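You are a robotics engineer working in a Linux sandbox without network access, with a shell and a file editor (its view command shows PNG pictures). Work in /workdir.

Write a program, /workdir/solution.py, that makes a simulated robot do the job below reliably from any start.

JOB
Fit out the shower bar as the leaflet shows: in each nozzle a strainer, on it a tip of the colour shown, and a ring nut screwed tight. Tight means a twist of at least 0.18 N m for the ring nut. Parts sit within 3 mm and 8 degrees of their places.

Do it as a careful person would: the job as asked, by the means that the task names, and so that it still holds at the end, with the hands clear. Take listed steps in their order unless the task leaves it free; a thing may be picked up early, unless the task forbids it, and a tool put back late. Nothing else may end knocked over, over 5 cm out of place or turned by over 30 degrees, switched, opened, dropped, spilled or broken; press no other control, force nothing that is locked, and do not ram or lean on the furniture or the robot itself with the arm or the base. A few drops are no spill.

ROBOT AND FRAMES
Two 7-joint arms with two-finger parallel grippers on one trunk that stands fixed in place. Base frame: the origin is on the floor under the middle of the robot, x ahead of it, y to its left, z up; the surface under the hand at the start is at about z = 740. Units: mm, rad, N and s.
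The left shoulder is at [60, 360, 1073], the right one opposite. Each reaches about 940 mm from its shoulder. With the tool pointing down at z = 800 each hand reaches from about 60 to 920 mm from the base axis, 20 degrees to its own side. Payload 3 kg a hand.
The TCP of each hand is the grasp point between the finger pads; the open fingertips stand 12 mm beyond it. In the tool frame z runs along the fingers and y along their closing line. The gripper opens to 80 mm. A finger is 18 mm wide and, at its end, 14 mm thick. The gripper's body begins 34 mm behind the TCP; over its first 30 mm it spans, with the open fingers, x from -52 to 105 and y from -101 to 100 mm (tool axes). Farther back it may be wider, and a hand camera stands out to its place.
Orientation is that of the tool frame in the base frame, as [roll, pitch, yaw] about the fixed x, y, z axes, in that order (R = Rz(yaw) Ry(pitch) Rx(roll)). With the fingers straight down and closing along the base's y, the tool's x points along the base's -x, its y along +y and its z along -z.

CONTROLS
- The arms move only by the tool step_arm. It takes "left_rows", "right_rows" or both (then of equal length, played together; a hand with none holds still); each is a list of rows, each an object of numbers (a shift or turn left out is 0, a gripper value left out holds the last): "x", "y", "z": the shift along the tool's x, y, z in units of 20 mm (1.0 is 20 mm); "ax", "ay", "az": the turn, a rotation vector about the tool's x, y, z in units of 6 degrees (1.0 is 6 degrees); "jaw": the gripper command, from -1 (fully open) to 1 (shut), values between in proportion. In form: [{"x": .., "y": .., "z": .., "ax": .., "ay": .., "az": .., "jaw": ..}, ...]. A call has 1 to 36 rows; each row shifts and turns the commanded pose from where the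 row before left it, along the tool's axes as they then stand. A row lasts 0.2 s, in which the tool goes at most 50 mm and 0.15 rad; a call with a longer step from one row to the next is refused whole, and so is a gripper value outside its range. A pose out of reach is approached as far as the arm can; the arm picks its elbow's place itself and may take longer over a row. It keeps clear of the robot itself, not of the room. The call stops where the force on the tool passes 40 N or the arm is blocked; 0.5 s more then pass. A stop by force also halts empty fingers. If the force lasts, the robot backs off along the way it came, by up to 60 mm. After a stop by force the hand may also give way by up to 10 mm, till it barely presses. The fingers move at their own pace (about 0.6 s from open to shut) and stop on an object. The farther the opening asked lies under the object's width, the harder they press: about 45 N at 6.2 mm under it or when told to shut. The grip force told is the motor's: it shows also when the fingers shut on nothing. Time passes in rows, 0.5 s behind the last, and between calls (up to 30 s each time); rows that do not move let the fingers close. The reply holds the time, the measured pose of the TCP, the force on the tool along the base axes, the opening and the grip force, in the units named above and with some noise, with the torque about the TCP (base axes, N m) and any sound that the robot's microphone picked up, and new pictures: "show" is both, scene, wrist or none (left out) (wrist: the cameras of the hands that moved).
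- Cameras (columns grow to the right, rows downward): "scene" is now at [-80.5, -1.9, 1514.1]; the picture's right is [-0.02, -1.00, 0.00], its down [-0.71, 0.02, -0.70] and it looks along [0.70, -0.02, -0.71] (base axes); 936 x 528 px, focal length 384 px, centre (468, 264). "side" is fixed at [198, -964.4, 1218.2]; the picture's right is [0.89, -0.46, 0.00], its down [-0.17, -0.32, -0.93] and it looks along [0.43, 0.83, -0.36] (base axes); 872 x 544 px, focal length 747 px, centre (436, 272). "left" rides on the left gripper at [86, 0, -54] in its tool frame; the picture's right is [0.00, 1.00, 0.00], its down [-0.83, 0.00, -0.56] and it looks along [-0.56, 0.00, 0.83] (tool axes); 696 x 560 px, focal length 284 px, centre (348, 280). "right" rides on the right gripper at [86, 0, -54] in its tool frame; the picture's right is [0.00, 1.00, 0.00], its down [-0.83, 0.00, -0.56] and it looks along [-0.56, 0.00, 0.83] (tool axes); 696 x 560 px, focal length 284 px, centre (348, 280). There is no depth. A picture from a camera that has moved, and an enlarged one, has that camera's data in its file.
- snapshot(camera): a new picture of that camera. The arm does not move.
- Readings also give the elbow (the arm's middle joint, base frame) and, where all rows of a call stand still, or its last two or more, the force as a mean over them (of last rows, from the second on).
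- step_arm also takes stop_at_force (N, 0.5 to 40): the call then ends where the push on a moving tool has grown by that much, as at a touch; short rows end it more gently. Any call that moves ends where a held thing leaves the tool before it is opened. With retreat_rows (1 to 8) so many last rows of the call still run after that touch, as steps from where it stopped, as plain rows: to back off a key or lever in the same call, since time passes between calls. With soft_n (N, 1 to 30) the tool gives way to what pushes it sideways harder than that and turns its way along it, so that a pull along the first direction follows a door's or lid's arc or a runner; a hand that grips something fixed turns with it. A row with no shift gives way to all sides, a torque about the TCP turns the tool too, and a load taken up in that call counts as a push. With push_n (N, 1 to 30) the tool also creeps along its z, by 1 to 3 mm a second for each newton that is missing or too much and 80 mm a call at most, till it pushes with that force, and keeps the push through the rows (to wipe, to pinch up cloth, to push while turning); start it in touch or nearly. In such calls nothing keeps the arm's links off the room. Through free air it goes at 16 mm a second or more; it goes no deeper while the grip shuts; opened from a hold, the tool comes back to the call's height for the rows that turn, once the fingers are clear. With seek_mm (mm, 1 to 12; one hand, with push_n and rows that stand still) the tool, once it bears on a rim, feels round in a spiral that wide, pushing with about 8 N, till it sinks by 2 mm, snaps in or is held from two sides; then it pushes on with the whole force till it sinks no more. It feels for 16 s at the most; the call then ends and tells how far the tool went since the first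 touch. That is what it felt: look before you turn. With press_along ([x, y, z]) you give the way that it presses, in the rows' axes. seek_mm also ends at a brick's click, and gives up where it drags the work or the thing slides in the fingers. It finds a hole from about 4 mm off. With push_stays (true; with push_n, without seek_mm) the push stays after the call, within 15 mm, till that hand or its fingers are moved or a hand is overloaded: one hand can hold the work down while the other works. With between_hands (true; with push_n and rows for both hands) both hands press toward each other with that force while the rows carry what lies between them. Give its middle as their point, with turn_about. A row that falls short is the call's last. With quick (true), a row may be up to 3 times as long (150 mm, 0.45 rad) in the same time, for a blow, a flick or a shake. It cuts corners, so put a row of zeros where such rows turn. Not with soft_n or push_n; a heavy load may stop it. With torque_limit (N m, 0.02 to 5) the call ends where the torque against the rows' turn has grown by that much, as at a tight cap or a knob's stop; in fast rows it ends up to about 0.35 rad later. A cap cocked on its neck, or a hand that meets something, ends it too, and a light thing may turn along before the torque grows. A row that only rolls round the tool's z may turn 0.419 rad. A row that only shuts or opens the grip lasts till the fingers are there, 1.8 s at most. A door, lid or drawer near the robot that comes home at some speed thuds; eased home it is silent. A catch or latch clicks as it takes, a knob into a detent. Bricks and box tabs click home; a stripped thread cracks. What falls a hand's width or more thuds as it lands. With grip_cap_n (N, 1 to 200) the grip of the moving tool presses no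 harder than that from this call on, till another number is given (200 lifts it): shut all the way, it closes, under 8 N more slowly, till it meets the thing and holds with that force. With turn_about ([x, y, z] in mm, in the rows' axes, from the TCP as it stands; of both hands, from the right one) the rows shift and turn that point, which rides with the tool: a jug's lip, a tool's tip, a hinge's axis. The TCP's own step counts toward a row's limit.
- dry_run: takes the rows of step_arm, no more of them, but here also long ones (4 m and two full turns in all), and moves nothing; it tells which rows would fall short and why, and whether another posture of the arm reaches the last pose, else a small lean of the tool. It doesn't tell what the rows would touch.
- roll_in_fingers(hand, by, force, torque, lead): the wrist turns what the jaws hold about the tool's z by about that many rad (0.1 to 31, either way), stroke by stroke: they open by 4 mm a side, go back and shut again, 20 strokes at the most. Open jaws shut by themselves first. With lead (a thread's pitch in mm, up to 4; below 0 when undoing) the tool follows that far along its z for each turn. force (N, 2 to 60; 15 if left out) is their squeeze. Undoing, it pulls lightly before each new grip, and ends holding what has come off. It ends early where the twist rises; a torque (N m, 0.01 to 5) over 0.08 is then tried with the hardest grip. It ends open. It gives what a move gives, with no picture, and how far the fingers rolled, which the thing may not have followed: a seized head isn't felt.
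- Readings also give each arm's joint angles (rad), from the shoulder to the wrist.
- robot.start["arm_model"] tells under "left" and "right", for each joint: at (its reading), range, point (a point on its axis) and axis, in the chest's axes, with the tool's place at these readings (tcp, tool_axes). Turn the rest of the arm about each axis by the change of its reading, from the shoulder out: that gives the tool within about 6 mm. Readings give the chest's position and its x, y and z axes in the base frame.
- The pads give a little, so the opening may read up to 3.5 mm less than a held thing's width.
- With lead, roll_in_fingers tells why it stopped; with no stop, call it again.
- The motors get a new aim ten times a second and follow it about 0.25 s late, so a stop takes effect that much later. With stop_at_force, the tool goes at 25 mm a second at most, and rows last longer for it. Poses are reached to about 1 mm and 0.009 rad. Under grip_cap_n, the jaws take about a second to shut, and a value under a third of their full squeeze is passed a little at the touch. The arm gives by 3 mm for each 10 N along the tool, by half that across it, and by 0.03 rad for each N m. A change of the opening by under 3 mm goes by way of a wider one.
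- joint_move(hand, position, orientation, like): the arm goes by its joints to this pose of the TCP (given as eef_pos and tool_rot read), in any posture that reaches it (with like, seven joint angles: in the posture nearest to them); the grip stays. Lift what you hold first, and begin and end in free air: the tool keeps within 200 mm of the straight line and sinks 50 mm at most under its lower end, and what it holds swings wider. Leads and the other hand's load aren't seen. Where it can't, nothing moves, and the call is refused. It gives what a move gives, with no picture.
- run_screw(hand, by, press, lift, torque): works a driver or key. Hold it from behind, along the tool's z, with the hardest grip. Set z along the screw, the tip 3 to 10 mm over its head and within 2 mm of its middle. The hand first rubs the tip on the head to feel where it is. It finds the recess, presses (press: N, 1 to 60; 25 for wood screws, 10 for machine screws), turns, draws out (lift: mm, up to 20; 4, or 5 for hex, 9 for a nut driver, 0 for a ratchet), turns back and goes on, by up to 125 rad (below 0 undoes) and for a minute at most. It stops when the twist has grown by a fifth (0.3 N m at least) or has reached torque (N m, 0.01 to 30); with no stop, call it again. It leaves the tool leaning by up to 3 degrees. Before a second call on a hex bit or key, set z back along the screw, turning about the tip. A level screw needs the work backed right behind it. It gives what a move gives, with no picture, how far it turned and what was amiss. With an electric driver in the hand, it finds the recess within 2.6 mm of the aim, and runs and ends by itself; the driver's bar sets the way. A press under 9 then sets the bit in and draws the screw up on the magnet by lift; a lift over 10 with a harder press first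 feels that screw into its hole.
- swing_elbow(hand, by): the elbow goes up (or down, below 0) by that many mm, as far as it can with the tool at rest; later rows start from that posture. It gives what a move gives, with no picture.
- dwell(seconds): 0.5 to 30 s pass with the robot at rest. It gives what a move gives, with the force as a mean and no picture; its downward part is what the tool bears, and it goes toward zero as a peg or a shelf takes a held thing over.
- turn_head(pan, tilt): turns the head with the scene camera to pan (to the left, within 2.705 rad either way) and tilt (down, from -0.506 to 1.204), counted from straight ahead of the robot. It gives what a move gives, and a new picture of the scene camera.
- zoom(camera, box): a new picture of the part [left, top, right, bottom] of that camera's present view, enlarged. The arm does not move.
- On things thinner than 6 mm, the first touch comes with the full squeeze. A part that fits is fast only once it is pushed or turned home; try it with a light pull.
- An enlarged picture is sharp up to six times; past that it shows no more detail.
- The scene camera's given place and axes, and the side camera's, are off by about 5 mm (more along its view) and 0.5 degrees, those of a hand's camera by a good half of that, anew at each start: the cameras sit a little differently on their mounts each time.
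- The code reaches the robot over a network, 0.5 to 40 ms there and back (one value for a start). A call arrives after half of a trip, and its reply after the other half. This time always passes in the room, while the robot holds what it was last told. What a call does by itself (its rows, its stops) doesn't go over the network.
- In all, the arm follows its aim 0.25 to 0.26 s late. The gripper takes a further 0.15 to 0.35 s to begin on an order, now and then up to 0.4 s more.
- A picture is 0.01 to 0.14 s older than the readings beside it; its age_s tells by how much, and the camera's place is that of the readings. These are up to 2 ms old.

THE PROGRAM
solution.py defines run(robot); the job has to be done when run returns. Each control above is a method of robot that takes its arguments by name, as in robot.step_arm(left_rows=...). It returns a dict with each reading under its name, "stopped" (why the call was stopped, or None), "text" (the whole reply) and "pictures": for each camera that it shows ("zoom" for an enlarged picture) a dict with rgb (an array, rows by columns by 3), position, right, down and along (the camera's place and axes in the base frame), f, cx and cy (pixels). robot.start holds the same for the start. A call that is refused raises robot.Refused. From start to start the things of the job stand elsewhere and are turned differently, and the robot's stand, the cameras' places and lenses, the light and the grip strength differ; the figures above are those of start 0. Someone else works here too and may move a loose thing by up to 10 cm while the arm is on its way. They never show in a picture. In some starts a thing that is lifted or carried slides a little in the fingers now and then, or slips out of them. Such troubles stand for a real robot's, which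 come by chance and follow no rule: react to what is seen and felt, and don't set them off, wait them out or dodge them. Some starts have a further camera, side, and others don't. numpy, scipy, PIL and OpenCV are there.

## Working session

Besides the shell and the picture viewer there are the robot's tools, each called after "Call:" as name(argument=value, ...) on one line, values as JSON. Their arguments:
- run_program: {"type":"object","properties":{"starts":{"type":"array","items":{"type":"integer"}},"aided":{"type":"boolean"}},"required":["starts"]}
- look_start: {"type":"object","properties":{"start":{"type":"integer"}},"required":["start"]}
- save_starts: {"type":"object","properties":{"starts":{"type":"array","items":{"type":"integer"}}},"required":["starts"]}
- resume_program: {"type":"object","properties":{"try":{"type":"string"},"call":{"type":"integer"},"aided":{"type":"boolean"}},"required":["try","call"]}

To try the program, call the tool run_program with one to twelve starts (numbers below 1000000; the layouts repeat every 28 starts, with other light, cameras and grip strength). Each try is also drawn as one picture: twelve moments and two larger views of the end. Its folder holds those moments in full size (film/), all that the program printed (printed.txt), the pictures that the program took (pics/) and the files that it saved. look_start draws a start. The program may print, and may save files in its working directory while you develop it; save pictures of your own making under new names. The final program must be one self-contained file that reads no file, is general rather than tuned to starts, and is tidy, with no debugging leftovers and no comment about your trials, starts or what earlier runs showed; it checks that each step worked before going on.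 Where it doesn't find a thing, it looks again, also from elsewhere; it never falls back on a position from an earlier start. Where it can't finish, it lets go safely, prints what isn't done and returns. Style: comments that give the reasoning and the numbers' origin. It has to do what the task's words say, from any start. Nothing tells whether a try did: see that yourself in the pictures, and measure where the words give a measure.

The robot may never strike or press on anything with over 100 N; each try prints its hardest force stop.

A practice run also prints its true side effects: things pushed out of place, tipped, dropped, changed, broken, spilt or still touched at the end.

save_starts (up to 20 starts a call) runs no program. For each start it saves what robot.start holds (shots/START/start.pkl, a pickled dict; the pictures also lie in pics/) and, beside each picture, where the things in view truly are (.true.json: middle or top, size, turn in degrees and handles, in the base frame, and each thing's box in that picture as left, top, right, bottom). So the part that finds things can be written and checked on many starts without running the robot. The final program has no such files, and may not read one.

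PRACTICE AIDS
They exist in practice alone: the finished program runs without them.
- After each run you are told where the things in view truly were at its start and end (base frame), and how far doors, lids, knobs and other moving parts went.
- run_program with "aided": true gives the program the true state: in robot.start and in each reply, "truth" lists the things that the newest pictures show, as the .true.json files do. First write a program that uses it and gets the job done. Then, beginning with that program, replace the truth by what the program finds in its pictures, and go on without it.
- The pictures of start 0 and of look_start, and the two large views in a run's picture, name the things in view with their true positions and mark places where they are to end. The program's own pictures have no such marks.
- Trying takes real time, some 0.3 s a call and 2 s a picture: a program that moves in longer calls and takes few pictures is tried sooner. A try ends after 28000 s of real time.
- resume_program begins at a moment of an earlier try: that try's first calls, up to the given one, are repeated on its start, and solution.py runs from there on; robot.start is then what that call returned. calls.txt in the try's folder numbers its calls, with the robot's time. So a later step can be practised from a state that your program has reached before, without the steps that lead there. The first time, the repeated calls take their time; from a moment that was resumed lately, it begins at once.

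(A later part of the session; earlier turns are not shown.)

Call:
run_program(starts=[9,10,11,13,5,6], aided=true)

```text
start 9: the program ran to its end; ended at 1018 s after 579 calls; force stops 0; side effects: pressed on side wall with the arm or base; picture: runs/015_start9/film.png
truly, at the start (base frame, mm): nozzle strainer middle [577.0, -134.0, 758.0], turned 144.0 degrees; nozzle tip middle [501.0, -45.0, 751.0], turned -99.0 degrees; nozzle strainer middle [602.0, -61.0, 758.0], turned 25.0 degrees; nozzle tip middle [680.0, -160.0, 751.0], turned -28.0 degrees; nozzle strainer middle [562.0, 124.0, 758.0], turned 65.0 degrees; nozzle tip middle [742.0, 10.0, 751.0], turned 149.0 degrees; nozzle strainer middle [728.0, 158.0, 758.0], turned -136.0 degrees; nozzle tip middle [611.0, -316.0, 751.0], turned -117.0 degrees; nozzle strainer middle [821.0, 20.0, 758.0], turned 45.0 degrees; nozzle tip middle [721.0, -188.0, 751.0], turned 167.0 degrees; ring nut middle [703.0, -60.0, 753.0], turned 25.0 degrees; ring nut middle [884.0, -423.0, 753.0], turned -13.0 degrees; ring nut middle [811.0, -190.0, 753.0], turned -115.0 degrees; ring nut middle [634.0, -252.0, 753.0], turned 58.0 degrees; ring nut middle [747.0, -575.0, 753.0], turned -88.0 degrees; strainer holder middle [660.0, 115.0, 747.0], turned -90.0 degrees
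truly, at the end (base frame, mm): nozzle strainer middle [771.0, -260.0, 804.0], turned 128.0 degrees; nozzle tip middle [501.0, -45.0, 751.0], turned -99.0 degrees; nozzle strainer middle [770.0, -190.0, 804.0], turned 10.0 degrees; nozzle tip middle [680.0, -160.0, 751.0], turned -28.0 degrees; nozzle strainer middle [770.0, -50.0, 804.0], turned 50.0 degrees; nozzle tip middle [431.0, 1.0, 751.0], turned 154.0 degrees; nozzle strainer middle [770.0, 20.0, 804.0], turned -152.0 degrees; nozzle tip middle [611.0, -316.0, 751.0], turned -117.0 degrees; nozzle strainer middle [468.0, 115.0, 750.0], turned 38.0 degrees; nozzle tip middle [551.0, 31.0, 751.0], turned 167.0 degrees; ring nut middle [712.0, -60.0, 753.0], turned 29.0 degrees; ring nut middle [884.0, -423.0, 753.0], turned -13.0 degrees; ring nut middle [429.0, -89.0, 753.0], turned -118.0 degrees; ring nut middle [634.0, -252.0, 753.0], turned 58.0 degrees; ring nut middle [747.0, -575.0, 753.0], turned -88.0 degrees; strainer holder middle [660.0, 115.0, 747.0], turned -90.0 degrees
topped in row 2 (left hand): the arm was blocked (forearm on something outside); the commanded pose is now th
894 stopped in row 2 (left hand): the arm was blocked; the commanded pose is now the measured one
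901 stopped in row 2 (left hand): the arm was blocked (forearm on something outside); the commanded pose is now th
906 stopped in row 2 (left hand): the arm was blocked (forearm on something outside); the commanded pose is now th
913 stopped in row 2 (left hand): the arm was blocked (forearm on something outside); the commanded pose is now th
920 stopped in row 2 (left hand): the arm was blocked; the commanded pose is now the measured one
926 stopped in row 2 (left hand): the arm was blocked (forearm on something outside); the commanded pose is now th
934 stopped in row 2 (left hand): the arm was blocked (forearm on something outside); the commanded pose is now th
941 stopped in row 2 (left hand): the arm was blocked (forearm on something outside); the commanded pose is now th
948 stopped in row 2 (left hand): the arm was blocked (forearm on something outside); the commanded pose is now th
955 stopped in row 2 (left hand): the arm was blocked (forearm on something outside); the commanded pose is now th
962 stopped in row 2 (left hand): the arm was blocked (forearm on something outside); the commanded pose is now th
968 stopped in row 2 (left hand): the arm was blocked (forearm on something outside); the commanded pose is now th
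975 stopped in row 2 (left hand): the arm was blocked (forearm on something outside); the commanded pose is now th
982 stopped in row 2 (left hand): the arm was blocked (forearm on something outside); the commanded pose is now th
989 stopped in row 2 (left hand): the arm was blocked (forearm on something outside); the commanded pose is now th
996 stopped in row 2 (left hand): the arm was blocked (forearm on something outside); the commanded pose is now th
1003 stopped in row 2 (left hand): the arm was blocked (forearm on something outside); the commanded pose is now th
1010 stopped in row 2 (left hand): the arm was blocked (forearm on something outside); the commanded pose is now th
1016 stopped in row 2 (left hand): the arm was blocked (forearm on something outside); the commanded pose is now th
1018 While standing back: stopped in row 2 (left hand): the arm was blocked; the commanded pose is now the measured one
1018 Not done (nozzles from the right): no strainer on nozzle 3, no red tip on nozzle 1, no red tip on nozzle 5, no

start 10: the program ran to its end; ended at 447 s after 268 calls; force stops 0; side effects: sb strainer4 is still touched; picture: runs/015_start10/film.png
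truly, at the start (base frame, mm): nozzle strainer middle [587.0, 239.0, 758.0], turned 90.0 degrees; nozzle tip middle [572.0, -32.0, 751.0], turned 37.0 degrees; nozzle strainer middle [730.0, 260.0, 758.0], turned 48.0 degrees; nozzle tip middle [731.0, 74.0, 751.0], turned -169.0 degrees; nozzle strainer middle [584.0, 91.0, 758.0], turned -132.0 degrees; nozzle tip middle [704.0, -38.0, 751.0], turned -130.0 degrees; nozzle strainer middle [605.0, 357.0, 758.0], turned 152.0 degrees; nozzle tip middle [863.0, 2.0, 751.0], turned 137.0 degrees; nozzle strainer middle [819.0, 34.0, 758.0], turned 92.0 degrees; nozzle tip middle [593.0, 47.0, 751.0], turned 67.0 degrees; ring nut middle [626.0, -220.0, 753.0], turned 102.0 degrees; ring nut middle [639.0, -154.0, 753.0], turned -164.0 degrees; ring nut middle [745.0, -417.0, 753.0], turned -126.0 degrees; ring nut middle [532.0, -166.0, 753.0], turned -178.0 degrees; ring nut middle [726.0, -92.0, 753.0], turned 22.0 degrees; strainer holder middle [660.0, 265.0, 747.0], turned -90.0 degrees
truly, at the end (base frame, mm): nozzle strainer middle [770.0, 30.0, 804.0], turned 75.0 degrees; nozzle tip middle [572.0, -32.0, 751.0], turned 37.0 degrees; nozzle strainer middle [770.0, 100.0, 804.0], turned 50.0 degrees; nozzle tip middle [731.0, 74.0, 751.0], turned -169.0 degrees; nozzle strainer middle [584.0, 91.0, 758.0], turned -132.0 degrees; nozzle tip middle [704.0, -38.0, 751.0], turned -130.0 degrees; nozzle strainer middle [770.0, 170.0, 804.0], turned 137.0 degrees; nozzle tip middle [431.0, -1.0, 751.0], turned 133.0 degrees; nozzle strainer middle [538.0, 469.0, 973.0], turned 101.0 degrees; nozzle tip middle [593.0, 47.0, 751.0], turned 67.0 degrees; ring nut middle [626.0, -220.0, 753.0], turned 102.0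 degrees; ring nut middle [639.0, -154.0, 753.0], turned -164.0 degrees; ring nut middle [745.0, -417.0, 753.0], turned -126.0 degrees; ring nut middle [532.0, -166.0, 753.0], turned -178.0 degrees; ring nut middle [461.0, -91.0, 753.0], turned 28.0 degrees; strainer holder middle [660.0, 265.0, 747.0], turned -90.0 degrees
277 the strainer has shifted in the fingers
379 the left arm does not reach its pose
387 the left arm does not reach its pose
422 the left arm does not reach its pose
425 the left arm does not reach its pose
428 the left arm does not reach its pose
430 the left arm does not reach its pose
430 Stopping: a part cannot be put down
433 the left arm does not reach its pose
435 the left arm does not reach its pose
437 the left arm does not reach its pose
437 While standing back: a part cannot be put down
447 Not done (nozzles from the right): no strainer on nozzle 1, no strainer on nozzle 2, no red tip on nozzle 1, n

start 11: the program ran to its end; ended at 1209 s after 745 calls; force stops 0; side effects: none; picture: runs/015_start11/film.png
truly, at the start (base frame, mm): nozzle strainer middle [550.0, 361.0, 758.0], turned -28.0 degrees; nozzle tip middle [725.0, -9.0, 751.0], turned -7.0 degrees; nozzle strainer middle [587.0, 265.0, 758.0], turned 143.0 degrees; nozzle tip middle [689.0, -135.0, 751.0], turned 143.0 degrees; nozzle strainer middle [742.0, 71.0, 758.0], turned 17.0 degrees; nozzle tip middle [675.0, -240.0, 751.0], turned 117.0 degrees; nozzle strainer middle [527.0, -72.0, 758.0], turned -107.0 degrees; nozzle tip middle [814.0, -2.0, 751.0], turned 150.0 degrees; nozzle strainer middle [755.0, 269.0, 758.0], turned 60.0 degrees; nozzle tip middle [551.0, -265.0, 751.0], turned -17.0 degrees; ring nut middle [840.0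, -123.0, 753.0], turned -120.0 degrees; ring nut middle [608.0, -217.0, 753.0], turned -159.0 degrees; ring nut middle [670.0, -78.0, 753.0], turned 152.0 degrees; ring nut middle [558.0, -390.0, 753.0], turned -148.0 degrees; ring nut middle [771.0, -317.0, 753.0], turned 68.0 degrees; strainer holder middle [660.0, 215.0, 747.0], turned -90.0 degrees
truly, at the end (base frame, mm): nozzle strainer middle [770.0, 120.0, 804.0], turned -43.0 degrees; nozzle tip middle [770.0, 120.0, 828.0], turned 3.0 degrees; nozzle strainer middle [770.0, 51.0, 804.0], turned 126.0 degrees; nozzle tip middle [770.0, -89.0, 828.0], turned -172.0 degrees; nozzle strainer middle [770.0, -89.0, 804.0], turned -13.0 degrees; nozzle tip middle [770.0, -19.0, 828.0], turned 132.0 degrees; nozzle strainer middle [771.0, -160.0, 804.0], turned -122.0 degrees; nozzle tip middle [770.0, 51.0, 828.0], turned 163.0 degrees; nozzle strainer middle [770.0, -19.0, 804.0], turned 113.0 degrees; nozzle tip middle [771.0, -160.0, 828.0], turned -17.0 degrees; ring nut middle [770.0, 50.0, 812.0], turned -107.0 degrees; ring nut middle [770.0, -20.0, 812.0], turned -166.0 degrees; ring nut middle [770.0, 120.0, 812.0], turned 107.0 degrees; ring nut middle [770.0, -160.0, 812.0], turned -150.0 degrees; ring nut middle [770.0, -90.0, 812.0], turned 84.0 degrees; strainer holder middle [660.0, 215.0, 747.0], turned -90.0 degrees
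322 the strainer has shifted in the fingers
598 the blue tip has shifted in the fingers
971 the ring nut has shifted in the fingers
1209 The shower bar is fitted out.

start 13: the program ran to its end; ended at 1260 s after 763 calls; force stops 0; side effects: none; picture: runs/015_start13/film.png
truly, at the start (base frame, mm): nozzle strainer middle [590.0, -66.0, 758.0], turned -116.0 degrees; nozzle tip middle [851.0, -159.0, 751.0], turned -105.0 degrees; nozzle strainer middle [482.0, -148.0, 758.0], turned -111.0 degrees; nozzle tip middle [717.0, -219.0, 751.0], turned 116.0 degrees; nozzle strainer middle [731.0, 189.0, 758.0], turned 1.0 degrees; nozzle tip middle [676.0, -171.0, 751.0], turned 87.0 degrees; nozzle strainer middle [535.0, -166.0, 758.0], turned 116.0 degrees; nozzle tip middle [806.0, -197.0, 751.0], turned -47.0 degrees; nozzle strainer middle [858.0, 81.0, 758.0], turned 73.0 degrees; nozzle tip middle [741.0, -128.0, 751.0], turned 93.0 degrees; ring nut middle [827.0, -513.0, 753.0], turned -103.0 degrees; ring nut middle [647.0, -226.0, 753.0], turned 71.0 degrees; ring nut middle [680.0, -300.0, 753.0], turned 45.0 degrees; ring nut middle [856.0, -359.0, 753.0], turned -117.0 degrees; ring nut middle [807.0, -448.0, 753.0], turned -50.0 degrees; strainer holder middle [660.0, 65.0, 747.0], turned -90.0 degrees
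truly, at the end (base frame, mm): nozzle strainer middle [770.0, -99.0, 804.0], turned -134.0 degrees; nozzle tip middle [770.0, -30.0, 828.0], turned -115.0 degrees; nozzle strainer middle [771.0, -239.0, 804.0], turned -123.0 degrees; nozzle tip middle [771.0, -239.0, 828.0], turned -51.0 degrees; nozzle strainer middle [771.0, -30.0, 804.0], turned -13.0 degrees; nozzle tip middle [770.0, -169.0, 828.0], turned 85.0 degrees; nozzle strainer middle [770.0, -309.0, 804.0], turned 43.0 degrees; nozzle tip middle [770.0, -99.0, 828.0], turned -33.0 degrees; nozzle strainer middle [770.0, -169.0, 804.0], turned 42.0 degrees; nozzle tip middle [770.0, -309.0, 828.0], turned 53.0 degrees; ring nut middle [770.0, -30.0, 812.0], turned 166.0 degrees; ring nut middle [770.0, -100.0, 812.0], turned 54.0 degrees; ring nut middle [770.0, -170.0, 812.0], turned 33.0 degrees; ring nut middle [770.0, -240.0, 812.0], turned -173.0 degrees; ring nut middle [770.0, -310.0, 812.0], turned -48.0 degrees; strainer holder middle [660.0, 65.0, 747.0], turned -90.0 degrees
179 the strainer has shifted in the fingers
464 the red tip has shifted in the fingers
619 the ring nut has shifted in the fingers
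1146 the ring nut has shifted in the fingers
1260 The shower bar is fitted out.

start 5: the program ran to its end; ended at 378 s after 262 calls; force stops 0; side effects: none; picture: runs/015_start5/film.png
truly, at the start (base frame, mm): nozzle strainer middle [723.0, -28.0, 758.0], turned 76.0 degrees; nozzle tip middle [697.0, -135.0, 751.0], turned -174.0 degrees; nozzle strainer middle [581.0, -24.0, 758.0], turned 135.0 degrees; nozzle tip middle [559.0, -170.0, 751.0], turned 58.0 degrees; nozzle strainer middle [734.0, 254.0, 758.0], turned 115.0 degrees; nozzle tip middle [760.0, -490.0, 751.0], turned -106.0 degrees; nozzle strainer middle [647.0, -116.0, 758.0], turned -37.0 degrees; nozzle tip middle [648.0, -59.0, 751.0], turned -14.0 degrees; nozzle strainer middle [856.0, 198.0, 758.0], turned -127.0 degrees; nozzle tip middle [819.0, -422.0, 751.0], turned 47.0 degrees; ring nut middle [824.0, -112.0, 753.0], turned -103.0 degrees; ring nut middle [673.0, -347.0, 753.0], turned 73.0 degrees; ring nut middle [560.0, -259.0, 753.0], turned 128.0 degrees; ring nut middle [684.0, -197.0, 753.0], turned -12.0 degrees; ring nut middle [825.0, -341.0, 753.0], turned 7.0 degrees; strainer holder middle [660.0, 115.0, 747.0], turned -90.0 degrees
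truly, at the end (base frame, mm): nozzle strainer middle [770.0, -190.0, 804.0], turned 92.0 degrees; nozzle tip middle [697.0, -135.0, 751.0], turned -174.0 degrees; nozzle strainer middle [770.0, -120.0, 804.0], turned 120.0 degrees; nozzle tip middle [559.0, -170.0, 751.0], turned 58.0 degrees; nozzle strainer middle [459.0, -28.0, 758.0], turned -22.0 degrees; nozzle tip middle [760.0, -490.0, 751.0], turned -106.0 degrees; nozzle strainer middle [770.0, -260.0, 804.0], turned -52.0 degrees; nozzle tip middle [656.0, -56.0, 751.0], turned -9.0 degrees; nozzle strainer middle [856.0, 198.0, 758.0], turned -127.0 degrees; nozzle tip middle [819.0, -422.0, 751.0], turned 47.0 degrees; ring nut middle [521.0, 121.0, 753.0], turned -103.0 degrees; ring nut middle [673.0, -347.0, 753.0], turned 73.0 degrees; ring nut middle [560.0, -259.0, 753.0], turned 128.0 degrees; ring nut middle [684.0, -197.0, 753.0], turned -12.0 degrees; ring nut middle [825.0, -341.0, 753.0], turned 7.0 degrees; strainer holder middle [660.0, 115.0, 747.0], turned -90.0 degrees
199 the strainer has shifted in the fingers
284 stopped in row 20 (right hand): the held thing left the tool; the commanded pose is now the measured one
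339 the right arm does not reach its pose
341 the right arm does not reach its pose
344 the right arm does not reach its pose
346 the right arm does not reach its pose
346 Stopping: a part cannot be put down
351 the right arm does not reach its pose
378 Not done (nozzles from the right): no strainer on nozzle 4, no strainer on nozzle 5, no red tip on nozzle 1, n

start 6: the program ran to its end; ended at 1185 s after 755 calls; force stops 0; side effects: none; picture: runs/015_start6/film.png
truly, at the start (base frame, mm): nozzle strainer middle [712.0, 163.0, 758.0], turned 169.0 degrees; nozzle tip middle [768.0, -296.0, 751.0], turned 76.0 degrees; nozzle strainer middle [707.0, -96.0, 758.0], turned 128.0 degrees; nozzle tip middle [475.0, 31.0, 751.0], turned 22.0 degrees; nozzle strainer middle [566.0, 91.0, 758.0], turned -168.0 degrees; nozzle tip middle [689.0, -139.0, 751.0], turned 102.0 degrees; nozzle strainer middle [660.0, -47.0, 758.0], turned 53.0 degrees; nozzle tip middle [592.0, -41.0, 751.0], turned -91.0 degrees; nozzle strainer middle [801.0, 208.0, 758.0], turned -97.0 degrees; nozzle tip middle [822.0, -113.0, 751.0], turned 24.0 degrees; ring nut middle [611.0, -440.0, 753.0], turned -24.0 degrees; ring nut middle [687.0, -191.0, 753.0], turned 162.0 degrees; ring nut middle [741.0, -396.0, 753.0], turned -4.0 degrees; ring nut middle [462.0, -101.0, 753.0], turned -173.0 degrees; ring nut middle [587.0, -286.0, 753.0], turned -152.0 degrees; strainer holder middle [660.0, 215.0, 747.0], turned -90.0 degrees
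truly, at the end (base frame, mm): nozzle strainer middle [770.0, 50.0, 804.0], turned 160.0 degrees; nozzle tip middle [770.0, -159.0, 828.0], turned 43.0 degrees; nozzle strainer middle [770.0, -159.0, 804.0], turned 124.0 degrees; nozzle tip middle [770.0, 51.0, 828.0], turned 35.0 degrees; nozzle strainer middle [771.0, -20.0, 804.0], turned 176.0 degrees; nozzle tip middle [771.0, -20.0, 828.0], turned 160.0 degrees; nozzle strainer middle [770.0, -90.0, 804.0], turned -88.0 degrees; nozzle tip middle [770.0, -90.0, 828.0], turned -110.0 degrees; nozzle tip middle [770.0, 119.0, 828.0], turned 35.0 degrees; ring nut middle [770.0, -160.0, 812.0], turned -14.0 degrees; ring nut middle [770.0, 50.0, 812.0], turned 168.0 degrees; ring nut middle [770.0, -90.0, 812.0], turned 9.0 degrees; ring nut middle [770.0, 120.0, 812.0], turned -163.0 degrees; ring nut middle [770.0, -20.0, 812.0], turned -154.0 degrees; strainer holder middle [660.0, 215.0, 747.0], turned -90.0 degrees
200 the strainer has shifted in the fingers
385 the left arm does not reach its pose
389 the left arm does not reach its pose
456 the red tip has shifted in the fingers
630 the ring nut has shifted in the fingers
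1185 The shower bar is fitted out.
```

```bash
cd /workdir; n=$(grep -n DROP runs/015_start9/log.txt | head -1 | cut -d: -f1); tail -n +$n runs/015_start9/log.txt | cut -c1-215 | awk '/PRINT/{c++} c<4' | grep -v "^.*#[0-9]* fit" | tail -42
```

```text
 446.1   let_go
 448.6  fetch Move(0.9 right green [639.5 -26.4 740. ] t0.0 pick [639.5 -26.4 773. ] y45 l0 op 36 put [ 769.7 -121.1  824.5] y15 l0 noz 2)
 451.8   route r [639.5 -26.4 864. ] y45 l0 err [ 0.9  0.3 -0.6] q [ 0.3  0.6  0.3  1.7 -0.2  0.8 -0.1] elb -35 wall 833
 451.8   update + green[647. -38.]/2 -
 453.5   #42 fetch green [634.9 -30.7 740. ] t0.0 d [-4.68 -4.3  -0.01] s 0.04 truth [ 22.1 -11.3  -8.1] t81
 453.5   examine green [639.5 -26.4 740. ] t0.0
 457.9    route r [639.5 -26.4 868. ] y-15 l-7 err [-0.6  0.7  0.3] q [0.4 0.7 0.1 1.6 0.  0.9 0.7] elb -12 wall 817
 461.5    route r [639.5 -26.4 868. ] y75 l-7 err [-0.2  0.1 -0.1] q [ 0.3  0.7  0.3  1.6 -0.4  1.  -0.6] elb -48 wall 836
 461.5    #43 examine green [638.  -26.8 745.4] t5.2 d [-1.56 -0.45  5.45] s 0.06 truth [ 17.6 -14.3 -13.5] t81
 461.5    any_pose green [662.4 -60.4 746.9] t79.9 [-0.3   0.94  0.17] s 0.45
 461.5  fetch Move(24.5 right green [662.4 -60.4 746.9] t79.9 pick [654.7 -41.7 754. ] y143 l-0 op 40 put None noz None)
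 476.8   route r [654.7 -41.7 864. ] y143 l-0 err [0.4 0.2 0.1] q [ 0.   0.7  0.6  1.7 -0.5  0.9 -1.7] elb -84 wall 884
 478.6   #44 fetch green [662.1 -60.4 746.9] t79.9 d [-0.22  0.01  0.  ] s 0.47 truth [-0.1  1.2 -0.1] t81
 484.1   play 1 {'grip_cap_n': 20} [654.6 -42.1 754. ] y143 l-0 err [-0.1 -0.4 -0.1] w 20.8 F [0.6 0.9 0. ] M [ 0.01 -0.01 -0.03] 
 484.1   #45 fetch green [661.2 -60.8 747.2] t80.8 d [-1.16 -0.43  0.28] s 0.09 truth [ 8.  -4.3 -0.1] t82
 485.7  put_down
 487.0   swing right 1.3s [ 345.9 -300.9 1212.8] [ 324.  -253.4 1229.4] tcp [0.2 0.2 0.3] None
 490.9   route r [457.8 120.6 779.6] y150 l-0 err [0.9 0.6 0.3] q [ 0.6  0.7  0.2  1.9 -0.3  0.6 -1.6] elb -42 wall 756
 490.9   #46 check_grip green [468.3 103.8 772.9] t81.7 d [-0.04 -0.28  0.31] s 0.05 truth [ 7.2 -4.1  0.5] t81
 494.6   play 9 {'stop_at_force': 2.5} [457.9 120.2 754.4] y150 l0 err [ 0.  -0.4  0.6] w 20.8 F [-0.5  0.2  0.4] M [ 0.    0.02 -0.02] 
 494.6   let_go
 497.1  examine green [467.5 103.4 747.2] t79.4
 504.1   route r [ 440. -400. 1020.] y0 l0 err [ 1.1 -0.1 -0.5] q [-0.  -0.4 -0.1  2.7 -0.1  0.9 -0.1] elb -18 wall 940
 508.4   route l [456.  128.4 852.3] y-75 l-7 err [-0.3 -0.4 -0.1] q [ 0.5  0.2  0.   2.5 -0.2  0.6 -0.6] elb 5 wall 279
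 512.8   route l [456.  128.4 852.3] y15 l-7 err [-0.4 -0.5 -0.3] q [ 0.5  0.2 -0.   2.5  0.2  0.6  0.6] elb -3 wall 278
 512.8   #47 examine green [468.2 101.6 754.2] t81.2 d [ 0.75 -1.76  7.02] s 0.08 truth [ 6.9 -3.1 -7. ] t82
 512.8   any_pose green [482.6 104.5 747.1] t80.3 [-0.83  0.53  0.17] s 0.50
 512.8  fetch Move(15.6 left green [482.6 104.5 747.1] t80.3 pick [459.3 119.3 756.9] y-212 l-52 op 36 put None noz None)
 528.3   play 43 {} [459.6 119.3 865.2] y-213 l-15 err [ 0.4  0.  -1.3] w 36.3 F [ 1.2  2.1 -0.4] M [-0.18  0.09 -0.08] stopped in row 1 (left hand): the arm was blocked (forearm on something outside); the
 528.3   route l [459.3 119.3 866.5] y-212 l-52 err [ 0.4  0.  -1.3] q [-1.   0.7  1.3  2.5 -1.4  0.6 -2.2] elb 221 wall 67
 528.3  PRINT stopped in row 1 (left hand): the arm was blocked (forearm on something outside); the commanded pose is now the measured one
 528.3  free_hands
 528.3  fetch Move(15.6 left green [482.6 104.5 747.1] t80.3 pick [459.3 119.3 756.9] y-212 l-52 op 36 put None noz None)
 532.6   swing left 4.3s [ 253.1  501.9 1296. ] [ 197.   349.6 1371.1] tcp [ 0.4 -0.3 -0.2] None
 535.5   play 8 {} [459.9 118.1 865.5] y-213 l-15 err [ 0.7 -1.2 -1. ] w 36.3 F [-0.1  0.3 -0.4] M [-0.04  0.01  0.  ] stopped in row 1 (left hand): the arm was blocked (forearm on something outside); the
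 535.5   route l [459.3 119.3 866.5] y-212 l-52 err [ 0.7 -1.2 -1. ] q [-0.9  0.7  1.3  2.5 -1.4  0.6 -2.2] elb 208 wall 83
 535.5  PRINT stopped in row 1 (left hand): the arm was blocked (forearm on something outside); the commanded pose is now the measured one
 535.5  free_hands
 535.5  fetch Move(15.6 left green [482.6 104.5 747.1] t80.3 pick [459.3 119.3 756.9] y-212 l-52 op 36 put None noz None)
 539.6   swing left 4.1s [ 252.3  485.8 1305.8] [ 191.7  350.1 1370. ] tcp [ 0.1 -0.2  0.2] None
 542.0   play 8 {} [460.  117.5 866. ] y-213 l-15 err [ 0.8 -1.8 -0.5] w 36.3 F [0.1 0.5 0.3] M [0.01 0.03 0.  ] stopped in row 1 (left hand): the arm was blocked (forearm on something outside); the
 542.0   route l [459.3 119.3 866.5] y-212 l-52 err [ 0.8 -1.8 -0.5] q [-1.   0.7  1.3  2.5 -1.4  0.7 -2.2] elb 222 wall 69
```

```bash
cd /workdir && n=$(grep -n DROP runs/015_start10/log.txt | head -1 | cut -d: -f1); tail -n +$n runs/015_start10/log.txt | cut -c1-200 | awk '/PRINT/{c++} c<6' | tail -52
```

```text
 297.2   #29 examine black [726.1 -91.2 740.2] t0.6 d [-1.14  1.33  0.2 ] s 0.51 truth [-0.2 -0.6  0. ] t0
 297.2   any_pose black [726.1 -91.2 740.2] t0.6 [ 0.   -0.01  1.  ] s 0.51
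 297.2  fetch Move(7.9 right black [726.1 -91.2 740.2] t0.6 pick [723.9 -91.1 762.5] y173 l-0 op 43 put None noz None)
 315.5   route r [723.9 -91.1 864. ] y173 l-0 err [ 0.6 -0.  -0.5] q [-0.1  0.9  0.6  1.5 -0.5  1.  -2.4] elb -82 wall 1054
 317.2   #30 fetch black [726.4 -91.6 740.2] t0.4 d [ 0.34 -0.33 -0.01] s 0.26 truth [-0.5 -0.3  0. ] t0
 317.2   #31 fetch black [726.6 -91.9 765.7] t179.6 d [ 0.05 -0.17 -0.06] s 0.16 truth [-0.5 -0.2  0.1] t0
 324.6   play 1 {'grip_cap_n': 20} [724.3 -91.7 761.9] y173 l-0 err [ 0.4  0.4 -0.6] w 35.4 F [-0.1  0.2  0.6] M [-0.01  0.02 -0.02] 
 324.6   #32 fetch black [726.7 -92.3 740.1] t0.3 d [ 0.56 -1.09 -0.03] s 0.12 truth [-0.6 -0.7  0.1] t0
 326.3  put_down
 327.6   swing right 1.3s [ 365.2 -324.  1185.5] [ 355.2 -284.1 1199.1] tcp [0.2 0.3 0.1] None
 331.6   route r [458.6 -90.8 786.6] y180 l-1 err [ 0.4 -0.8  0.7] q [ 0.2  0.4  0.3  2.4 -0.4  0.3 -2.3] elb -48 wall 1011
 331.6   #33 check_grip black [461.2 -91.1 765. ] t0.0 d [ 0.15 -0.59 -0.42] s 0.45 truth [-0.1 -0.9  0.2] t0
 335.7   play 9 {'stop_at_force': 2.5} [458.9 -90.6 762. ] y180 l-0 err [ 0.3 -0.4  1. ] w 35.4 F [ 0.1 -0.5  0.6] M [-0.03  0.    0.  ] stopped in row 9 (right hand): the force on the tool changed by
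 335.7   let_go
 338.2  fetch Move(0.8 right green [493.5 112.  740. ] t0.0 pick [493.5 112.  773. ] y45 l0 op 36 put [769.9 -39.2 824.5] y30 l0 noz 1)
 345.6   route r [493.5 112.  864. ] y45 l0 err [-1.1  0.1  0.1] q [ 0.8  0.5  0.1  1.9 -0.1  0.7  0.1] elb -11 wall 914
 347.3   #34 fetch green [486.7 113.6 740. ] t0.0 d [-1.93 -4.27 -0.01] s 0.10 truth [15.3  6.4 -8.1] t81
 347.3   examine green [488.7 117.9 740. ] t0.0
 352.0    route r [ 440. -400. 1020.] y0 l0 err [-1.9 -0.7 -0.6] q [ 0.2 -0.5 -0.3  2.7 -0.2  0.9  0. ] elb -53 wall 1127
 355.9    route l [488.7 117.9 868. ] y-74 l-7 err [-0.5  1.  -0.6] q [ 0.7  0.2 -0.2  2.4 -0.1  0.6 -0.7] elb -11 wall 449
 359.6    route l [488.7 117.9 868. ] y16 l-7 err [ 0.9 -0.8 -0.6] q [ 0.8  0.2 -0.3  2.3  0.3  0.7  0.6] elb -28 wall 456
 359.6    #35 examine green [494.3 117.4 740.1] t13.9 d [ 5.64 -0.48  0.14] s 0.07 truth [11.7  0.9 -7.8] t81
 359.6    any_pose green [517.9 112.9 747.4] t79.8 [-0.89  0.43  0.18] s 0.53
 359.6  fetch Move(15.6 left green [517.9 112.9 747.4] t79.8 pick [493.1 124.9 756.9] y-206 l-52 op 36 put None noz None)
 375.6   route l [493.1 124.9 866.5] y-206 l-52 err [0.5 0.2 1.4] q [-1.   0.9  1.3  2.6 -2.7  0.7 -1.2] elb 254 wall 181
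 377.8   #36 fetch green [518.  112.8 747.4] t79.7 d [ 0.11 -0.09 -0.01] s 0.39 truth [ 0.1 -0.5 -0.6] t81
 378.8  PRINT the left arm does not reach its pose
 378.8  free_hands
 378.8  fetch Move(15.6 left green [517.9 112.9 747.4] t79.8 pick [493.1 124.9 756.9] y-206 l-52 op 36 put None noz None)
 382.0   swing left 3.2s [ 288.5  572.5 1157.8] [ 295.3  558.4 1182.8] tcp [-0.1 -0.3  0.3] None
 384.1   route l [493.1 124.9 866.5] y-206 l-52 err [-0.4  1.7 -0.4] q [-1.1  1.   1.3  2.6 -2.7  0.7 -1.3] elb 275 wall 158
 386.0   #37 fetch green [518.  112.6 747.4] t79.7 d [ 0.05 -0.29 -0.01] s 0.38 truth [ 0.1 -0.4 -0.6] t81
 386.9  PRINT the left arm does not reach its pose
 386.9  free_hands
 386.9  fetch Move(15.6 left green [517.9 112.9 747.4] t79.8 pick [493.1 124.9 756.5] y-26 l20 op 36 put None noz None)
 390.1   swing left 3.2s [ 289.3  578.6 1161.5] [ 295.2  563.2 1173.5] tcp [-0.1  0.1 -0.1] None
 399.6   route l [493.1 124.9 866.4] y-26 l20 err [ 0.5 -0.8 -0.4] q [-0.3  0.3  0.6  2.5 -1.1  0.1  0.9] elb 70 wall 367
 401.4   #38 fetch green [517.9 113.5 747.4] t80.0 d [0.05 0.62 0.04] s 0.60 truth [ 0.2 -1.1 -0.6] t81
 408.9   play 1 {'grip_cap_n': 20} [493.6 124.9 756.8] y-26 l20 err [-0.5  0.1  0.3] w 21.3 F [0.  0.4 0.1] M [ 0.   -0.03  0.02] 
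 408.9   #39 fetch green [518.2 113.7 747.4] t79.8 d [0.29 0.82 0.01] s 0.64 truth [ 1.1 -1.1 -0.6] t81
 410.5  put_down
 411.4   swing left 0.9s [ 289.3  346.8 1305.4] [ 291.5  345.9 1302.6] tcp [ 0.1  0.  -0.1] None
 421.9   route l [456.1 152.4 793.5] y-210 l-60 err [ 1.8  0.4 81.7] q [-1.4  1.5  1.2  2.8 -2.8  0.8 -1.8] elb 326 wall 60
 421.9  PRINT the left arm does not reach its pose
 421.9  free_hands
 421.9   put_down
 422.9    swing left 1.0s [ 185.6  660.9 1080.2] [ 186.6  659.8 1085.5] tcp [ 0.  -0.2  0.1] None
 424.9    route l [456.1 152.4 793.5] y-210 l-60 err [ 29.5 -14.6  89.5] q [-1.4  1.7  1.2  2.7 -2.9  0.9 -2. ] elb 316 wall 67
 424.9   PRINT the left arm does not reach its pose
 424.9   put_down
 426.2    swing left 1.3s [179.4 653.9 992.5] [ 218.6  644.3 1100.9] tcp [-0.1 -0.4 -0.3] None
 427.6    route l [456.1 182.4 793.5] y-210 l-60 err [10.2 -4.4 87.6] q [-1.6  1.7  1.1  2.8 -2.9  0.8 -2.1] elb 310 wall 52
```

```bash
cd /workdir && n=$(grep -n DROP runs/015_start9/log.txt | head -1 | cut -d: -f1); tail -n +$n runs/015_start9/log.txt | cut -c1-170 | awk '$1<447' | grep -v " route " | cut -c1-160 | head -30;  echo; n=$(grep -n DROP runs/015_start5/log.txt | head -1 | cut -d: -f1); tail -n +$n runs/015_start5/log.txt | cut -c1-170 | awk '$1>283' | grep -v "put_down"| head -40
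```

```text
 362.0   DROP at row 10 of 22
 367.0   play 18 {} [ 770.4 -121.1  867.1] y15 l-1 err [ 0.4 -0.4 -2.9] w 11.8 F [ 0.5 -0.1  0.5] M [-0.01  0.02 -0.04]  heard: thud
 367.0   #30 check_grip green [ 770.1 -121.2  834.6] t0.9 d [-0.2   0.05 -0.21] s -0.01 truth [ -0.2 -68.7 -48.8] t0
 367.0  PRINT the strainer has shifted in the fingers
 367.0  free_hands
 367.0   put_down
 371.6    #31 check_grip green [430.9 121.3 766.3] t0.7 d [-0.29  1.13  1.25] s 0.07 truth [131.    2.8 -26.4] t0
 377.6    play 9 {'stop_at_force': 2.5} [430.5 120.1 771.4] y15 l-1 err [ 0.2 -0.3  0.4] w 0.1 F [-1.  -0.5  0.5] M [-0.01  0.02 -0.01] 
 377.6    let_go
 380.1  fetch Move(0.8 right green [430.1 119.5 740. ] t0.0 pick [430.1 119.5 773. ] y45 l0 op 36 put [ 769.7 -121.1  824.5] y15 l0 noz 2)
 384.6   update + - green[430. 120.]
 384.6  search
 391.8   update + green[640. -26.]/4 -
 391.8  fetch Move(0.8 left green [728. 156. 740.] t0.0 pick [728. 156. 773.] y-15 l0 op 36 put [768.9  18.9 824.5] y-30 l0 noz 4)
 398.3   #32 fetch green [727.4 156.9 740. ] t0.1 d [ 0.21  0.07 -0.02] s 0.60 truth [ 0.6  1.1 -0.1] t0
 403.3   play 1 {'grip_cap_n': 20} [727.3 156.8 772.8] y-15 l0 err [-0.  -0.1 -0.2] w 21.0 F [-0.1  0.  -0.7] M [0.01 0.   0.01] 
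 403.3   #33 fetch green [727.2 156.3 739.9] t0.5 d [-0.2  -0.52 -0.04] s 0.56 truth [ 1.   0.6 -0.1] t0
 404.9  fit
 407.9   #34 check_grip green [769.4  18.6 837.3] t0.2 d [ 0.35 -0.18 -0.2 ] s 0.49 truth [ 0.7  0.4 -0.4] t1
 407.9   #35 fit steel [769.2  19.  808. ] t0.1 d [0.32 0.07 0.01] s 0.49 
 413.9   play 19 {'stop_at_force': 4.0} [769.5  18.6 824.5] y-30 l-1 err [-0.1 -0.4 -0.6] w 21.0 F [ 0.3  0.  -0.2] M [ 0.02 -0.02  0.  ] 
 413.9   let_go
 416.3   #36 fit green [768.5  19.4 786.1] t0.2 d [-0.69  0.43  0.55] s 0.64 truth [ 1.4  0.5 -0.2] t0
 416.3  fetch Move(0.8 right green [560.8 122.3 740. ] t0.0 pick [560.8 122.3 773. ] y45 l0 op 36 put [769.3 -51.1 824.5] y30 l0 noz 3)
 426.8   #37 fetch green [561.5 122.8 740. ] t0.0 d [-0.07 -0.08 -0.01] s 0.53 truth [ 0.5  1.2 -0.1] t0
 433.4   play 1 {'grip_cap_n': 20} [561.6 122.9 773.5] y45 l0 err [0.1 0.1 0.5] w 21.2 F [ 0.1 -0.3  0.1] M [ 0.01 -0.02 -0.01] 
 433.4   #38 fetch green [562.1 122.7 740. ] t0.6 d [ 0.66 -0.1  -0.02] s 0.55 truth [ 0.   1.4 -0.1] t0
 434.9  fit
 438.5   #39 check_grip green [770.1 -50.3 837.8] t0.5 d [ 0.27  0.13 -0.1 ] s 0.43 truth [0.1 1.2 0. ] t1
 438.5   #40 fit steel [770.3 -51.  808. ] t0.2 d [0.98 0.1  0.02] s 0.39 

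 284.0   play 34 {} [518.6 -32.5 881.2] y12 l0 err [ 3.4  0.1 87.7] w 0.0 F [-0.3 -0.4 -0.1] M [ 0.01 -0.01 -0.01] stopped in row 20 (right hand): the held thing left the
 284.0   route r [515.2 -32.6 793.5] y30 l41 err [ 3.4  0.1 87.7] q [ 1.7  0.8 -1.2  2.1  0.9  0.9 -0.2] elb 189 wall 673
 284.0  PRINT stopped in row 20 (right hand): the held thing left the tool; the commanded pose is now the measured one
 284.0  free_hands
 288.2  search
 289.8   swing right 1.6s [  93.3 -106.7 1273. ] [ 169.8 -205.4 1339.6] tcp [-0.4 -0.3  0.1] None
 292.3   route r [ 518.6  -32.5 1000. ] y36 l0 err [ 0.1 -0.2  0.5] q [ 1.2  0.1 -0.6  2.1  0.1  0.9 -0.1] elb 23 wall 841
 292.3   update + green[ 662. -106.]/3 -
 292.3  fetch Move(1.1 right green [ 662.  -106.1  740. ] t0.0 pick [ 662.  -106.1  773. ] y-30 l0 op 36 put [770.6 -50.4 824.5] y30 l0 noz 3)
 296.0   route r [ 662.  -106.1  864. ] y-30 l0 err [ 0.1 -0.6 -1.7] q [ 0.9  0.7 -0.6  1.8  0.5  0.8  0.6] elb 93 wall 751
 297.6   #32 fetch green [661.9 -98.  740. ] t0.1 d [-3.41  4.69 -0.01] s 0.14 truth [ 16.1 -14.   -8.1] t81
 297.6   examine green [ 665.3 -102.7  740. ] t0.0
 299.0    swing right 1.4s [ 257.1 -165.  1246.2] [ 281.9 -213.3 1262.5] tcp [ 0.1  0.  -0.2] None
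 302.1    route r [ 665.3 -102.7  868. ] y-22 l-7 err [-0.5  0.   0.2] q [ 0.6  0.6 -0.2  1.7  0.3  0.9  0.6] elb 37 wall 804
 305.7    route r [ 665.3 -102.7  868. ] y68 l-7 err [-0.8 -0.1 -0.1] q [ 0.4  0.6 -0.   1.7 -0.1  0.9 -0.7] elb 4 wall 821
 305.7    #33 examine green [ 670.8 -104.1  740.4] t5.9 d [ 5.47 -1.49  0.42] s 0.14 truth [ 9.1 -7.7 -8.5] t81
 305.7    any_pose green [ 690.4 -126.   747.3] t79.5 [-0.66  0.73  0.18] s 0.52
 305.7  fetch Move(15.7 right green [ 690.4 -126.   747.3] t79.5 pick [ 672.  -105.5  756.5] y-48 l20 op 36 put None noz None)
 313.4   route r [ 672.  -105.5  866.4] y-48 l20 err [-0.3 -0.3 -0.2] q [ 1.   0.7 -0.6  1.9  0.1  0.6  1.3] elb 86 wall 739
 315.6   #34 fetch green [ 690.3 -125.   747.3] t79.7 d [-0.05  0.97  0.01] s 0.56 truth [-0.3 -0.2 -0.6] t81
 322.9   play 1 {'grip_cap_n': 20} [ 672.  -105.8  757. ] y-48 l20 err [0.  0.7 0.4] w 21.0 F [-0.5  0.4 -0.2] M [-0.04  0.01 -0.01] 
 322.9   #35 fetch green [ 690.1 -125.5  747.6] t81.0 d [-0.29  0.52  0.31] s 0.64 truth [ 0.1  0.3 -0.5] t81
 325.7   swing right 1.3s [ 259.4 -151.8 1225.8] [ 282.7 -186.9 1239.2] tcp [ 0.1 -1.2 -0.9] None
 338.7   route r [516.1 -32.2 793. ] y210 l-61 err [-1.   0.5 66. ] q [-0.7  0.9  1.2  2.4 -2.8  0.8 -1. ] elb -245 wall 1036
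 338.7  PRINT the right arm does not reach its pose
 338.7  free_hands
 339.7    swing right 1.0s [ 318.9 -466.4 1240.2] [ 310.7 -450.2 1260.1] tcp [0.3 0.1 0. ] None
 341.0    route r [516.1 -32.2 793. ] y210 l-61 err [-0.4  0.1 65.7] q [-0.7  0.9  1.2  2.4 -2.9  0.8 -1. ] elb -246 wall 1037
 341.0   PRINT the right arm does not reach its pose
 342.0    swing right 1.0s [ 319.2 -467.7 1245.1] [ 312.  -447.4 1264.1] tcp [-0.2  0.1 -0.5] None
 343.8    route r [486.1 -32.2 793. ] y210 l-61 err [ 0.8  0.2 55.2] q [-0.5  0.7  1.1  2.5 -2.9  0.8 -0.7] elb -191 wall 975
 343.8   PRINT the right arm does not reach its pose
 344.9    swing right 1.1s [ 297.  -405.6 1291.7] [ 283.5 -379.5 1308.4] tcp [-0.4  0.2 -0.2] None
 346.2    route r [486.1 -32.2 793. ] y210 l-61 err [ 0.7 -0.3 55. ] q [-0.5  0.7  1.1  2.5 -2.9  0.8 -0.7] elb -189 wall 975
 346.2   PRINT the right arm does not reach its pose
 346.2  PRINT Stopping: a part cannot be put down
 346.2  stand_back
 346.2   free_hands
 347.2     swing right 1.0s [ 293.9 -405.1 1294. ] [ 284.4 -384.7 1310. ] tcp [-0.4  0.3 -0.1] None
 350.4     route r [456.1 -32.2 793. ] y210 l-61 err [-2.3  1.8  0.8] q [ 0.8  0.4 -0.1  2.5 -2.9  0.8 -0.1] elb 1 wall 781
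```

```bash
cd /workdir && python3 tools/summ.py runs/015_start{11,13,6} | cut -c1-330; for s in 11 13 6; do echo == $s; grep -E "any_pose|fetch Move.*noz None|PRINT" runs/015_start$s/log.txt | grep -v " t0\.[0-9] " | cut -c1-130; done
```

```text
runs/015_start11 | tries gre0 blu0 bla0  | fetch 25 examine 5 search 4 put 5 screw 5 swing 5 elbow-wall 285.0
   low: #3 examine yellow 0.19, #5 fetch green 0.27, #7 fetch red 0.22, #8 fetch red 0.03, #10 fetch yellow 0.26, #11 fetch yellow 0.02, #30 check_grip green 0.09, #36 fetch green 0.08, #37 examine green 0.13, #42 fetch green 0.32, #43 fetch green 0.33, #44 check_grip green 0.32, #72 check_grip blue 0.05, #102 check_grip black 0
    322.3  PRINT the strainer has shifted in the fingers
    598.2  PRINT the blue tip has shifted in the fingers
    971.0  PRINT the ring nut has shifted in the fingers
    1208.8  PRINT The shower bar is fitted out.
runs/015_start13 | tries gre0 red0 bla0  | fetch 27 examine 7 search 2 put 8 screw 5 swing 8 elbow-wall 140.0
   low: #7 fetch red 0.22, #8 fetch red 0.05, #12 check_grip green 0.06, #28 fetch green 0.04, #29 examine green 0.06, #31 fetch green 0.31, #35 fetch green 0.34, #44 check_grip green 0.33, #49 check_grip red 0.11, #61 fetch yellow 0.27, #66 fetch yellow 0.19, #78 check_grip black 0.03, #79 check_grip black 0.03, #123 check_grip
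    179.3  PRINT the strainer has shifted in the fingers
    464.1  PRINT the red tip has shifted in the fingers
    618.7  PRINT the ring nut has shifted in the fingers
    1146.1  PRINT the ring nut has shifted in the fingers
    1260.3  PRINT The shower bar is fitted out.
runs/015_start6 | tries gre6 gre0 red0 blu4 bla0  | fetch 22 examine 3 search 4 put 5 screw 5 swing 8 elbow-wall 59.0
   low: #3 fetch red 0.24, #22 check_grip green 0.04, #34 fetch green 0.28, #38 fetch green 0.10, #39 examine green 0.11, #54 check_grip red 0.04, #89 check_grip black 0.03 
    200.1  PRINT the strainer has shifted in the fingers
    385.2  PRINT the left arm does not reach its pose
    388.6   PRINT the left arm does not reach its pose
    456.3  PRINT the red tip has shifted in the fingers
    630.5  PRINT the ring nut has shifted in the fingers
    1185.1  PRINT The shower bar is fitted out.
== 11
 322.3  PRINT the strainer has shifted in the fingers
 371.1    any_pose green [749.4 278.4 747.6] t80.3 [ 0.24 -0.96  0.17] s 0.51
 371.1  fetch Move(24.7 left green [749.4 278.4 747.6] t80.3 pick [755.1 262.3 757.4] y41 l-3 op 45 put None noz None)
 412.3   any_pose green [513.8 106.8 746.8] t80.2 [ 0.23 -0.96  0.17] s 0.49
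 412.3  fetch Move(15.6 left green [513.8 106.8 746.8] t80.2 pick [520.1  79.9 757.1] y-77 l-48 op 36 put None noz None)
 598.2  PRINT the blue tip has shifted in the fingers
 971.0  PRINT the ring nut has shifted in the fingers
1208.8  PRINT The shower bar is fitted out.
== 13
 179.3  PRINT the strainer has shifted in the fingers
 291.8    any_pose green [ 710.7 -268.4  747.7] t79.8 [ 0.9  -0.4   0.18] s 0.46
 291.8  fetch Move(25.7 right green [ 710.7 -268.4  747.7] t79.8 pick [ 731.6 -276.   757.6] y175 l-12 op 35 put None noz None)
 341.2   any_pose green [ 530.6 -115.7  747.1] t80.5 [ 0.96 -0.23  0.16] s 0.47
 341.2  fetch Move(15.7 right green [ 530.6 -115.7  747.1] t80.5 pick [ 557.5 -122.1  757.1] y-13 l-48 op 36 put None noz None)
 464.1  PRINT the red tip has shifted in the fingers
 618.7  PRINT the ring nut has shifted in the fingers
 747.4    any_pose black [ 785.2 -516.6  765.4] t178.8 [ 0.02 -0.   -1.  ] s 0.39
 747.4  fetch Move(32.7 right black [ 785.2 -516.6  765.4] t178.8 pick [ 785.5 -516.5  757.1] y75 l-48 op 49 put None noz None)
 793.7   any_pose black [508.9  17.  761.2] t96.7 [ 0.73  0.68 -0.12] s 0.30
 793.7  fetch Move(17.9 left black [510.2  17.3 759.1] t93.0 pick [523.9  30.4 758.1] y44 l-52 op 49 put None noz None)
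1146.1  PRINT the ring nut has shifted in the fingers
1260.3  PRINT The shower bar is fitted out.
== 6
 200.1  PRINT the strainer has shifted in the fingers
 311.7    any_pose green [617.2 -69.7 747.3] t80.3 [-0.9   0.41  0.17] s 0.45
 311.7  fetch Move(32.3 right green [617.2 -69.7 747.3] t80.3 pick [596.9 -68.9 755.1] y59 l0 op 46 put None noz None)
 354.5   any_pose green [565.5 108.9 746.7] t80.0 [-0.92  0.36  0.17] s 0.53
 354.5  fetch Move(15.6 left green [565.5 108.9 746.7] t80.0 pick [539.9 119.1 756.5] y-22 l20 op 36 put None noz None)
 385.2  PRINT the left arm does not reach its pose
 388.6   PRINT the left arm does not reach its pose
 456.3  PRINT the red tip has shifted in the fingers
 630.5  PRINT the ring nut has shifted in the fingers
1185.1  PRINT The shower bar is fitted out.
```

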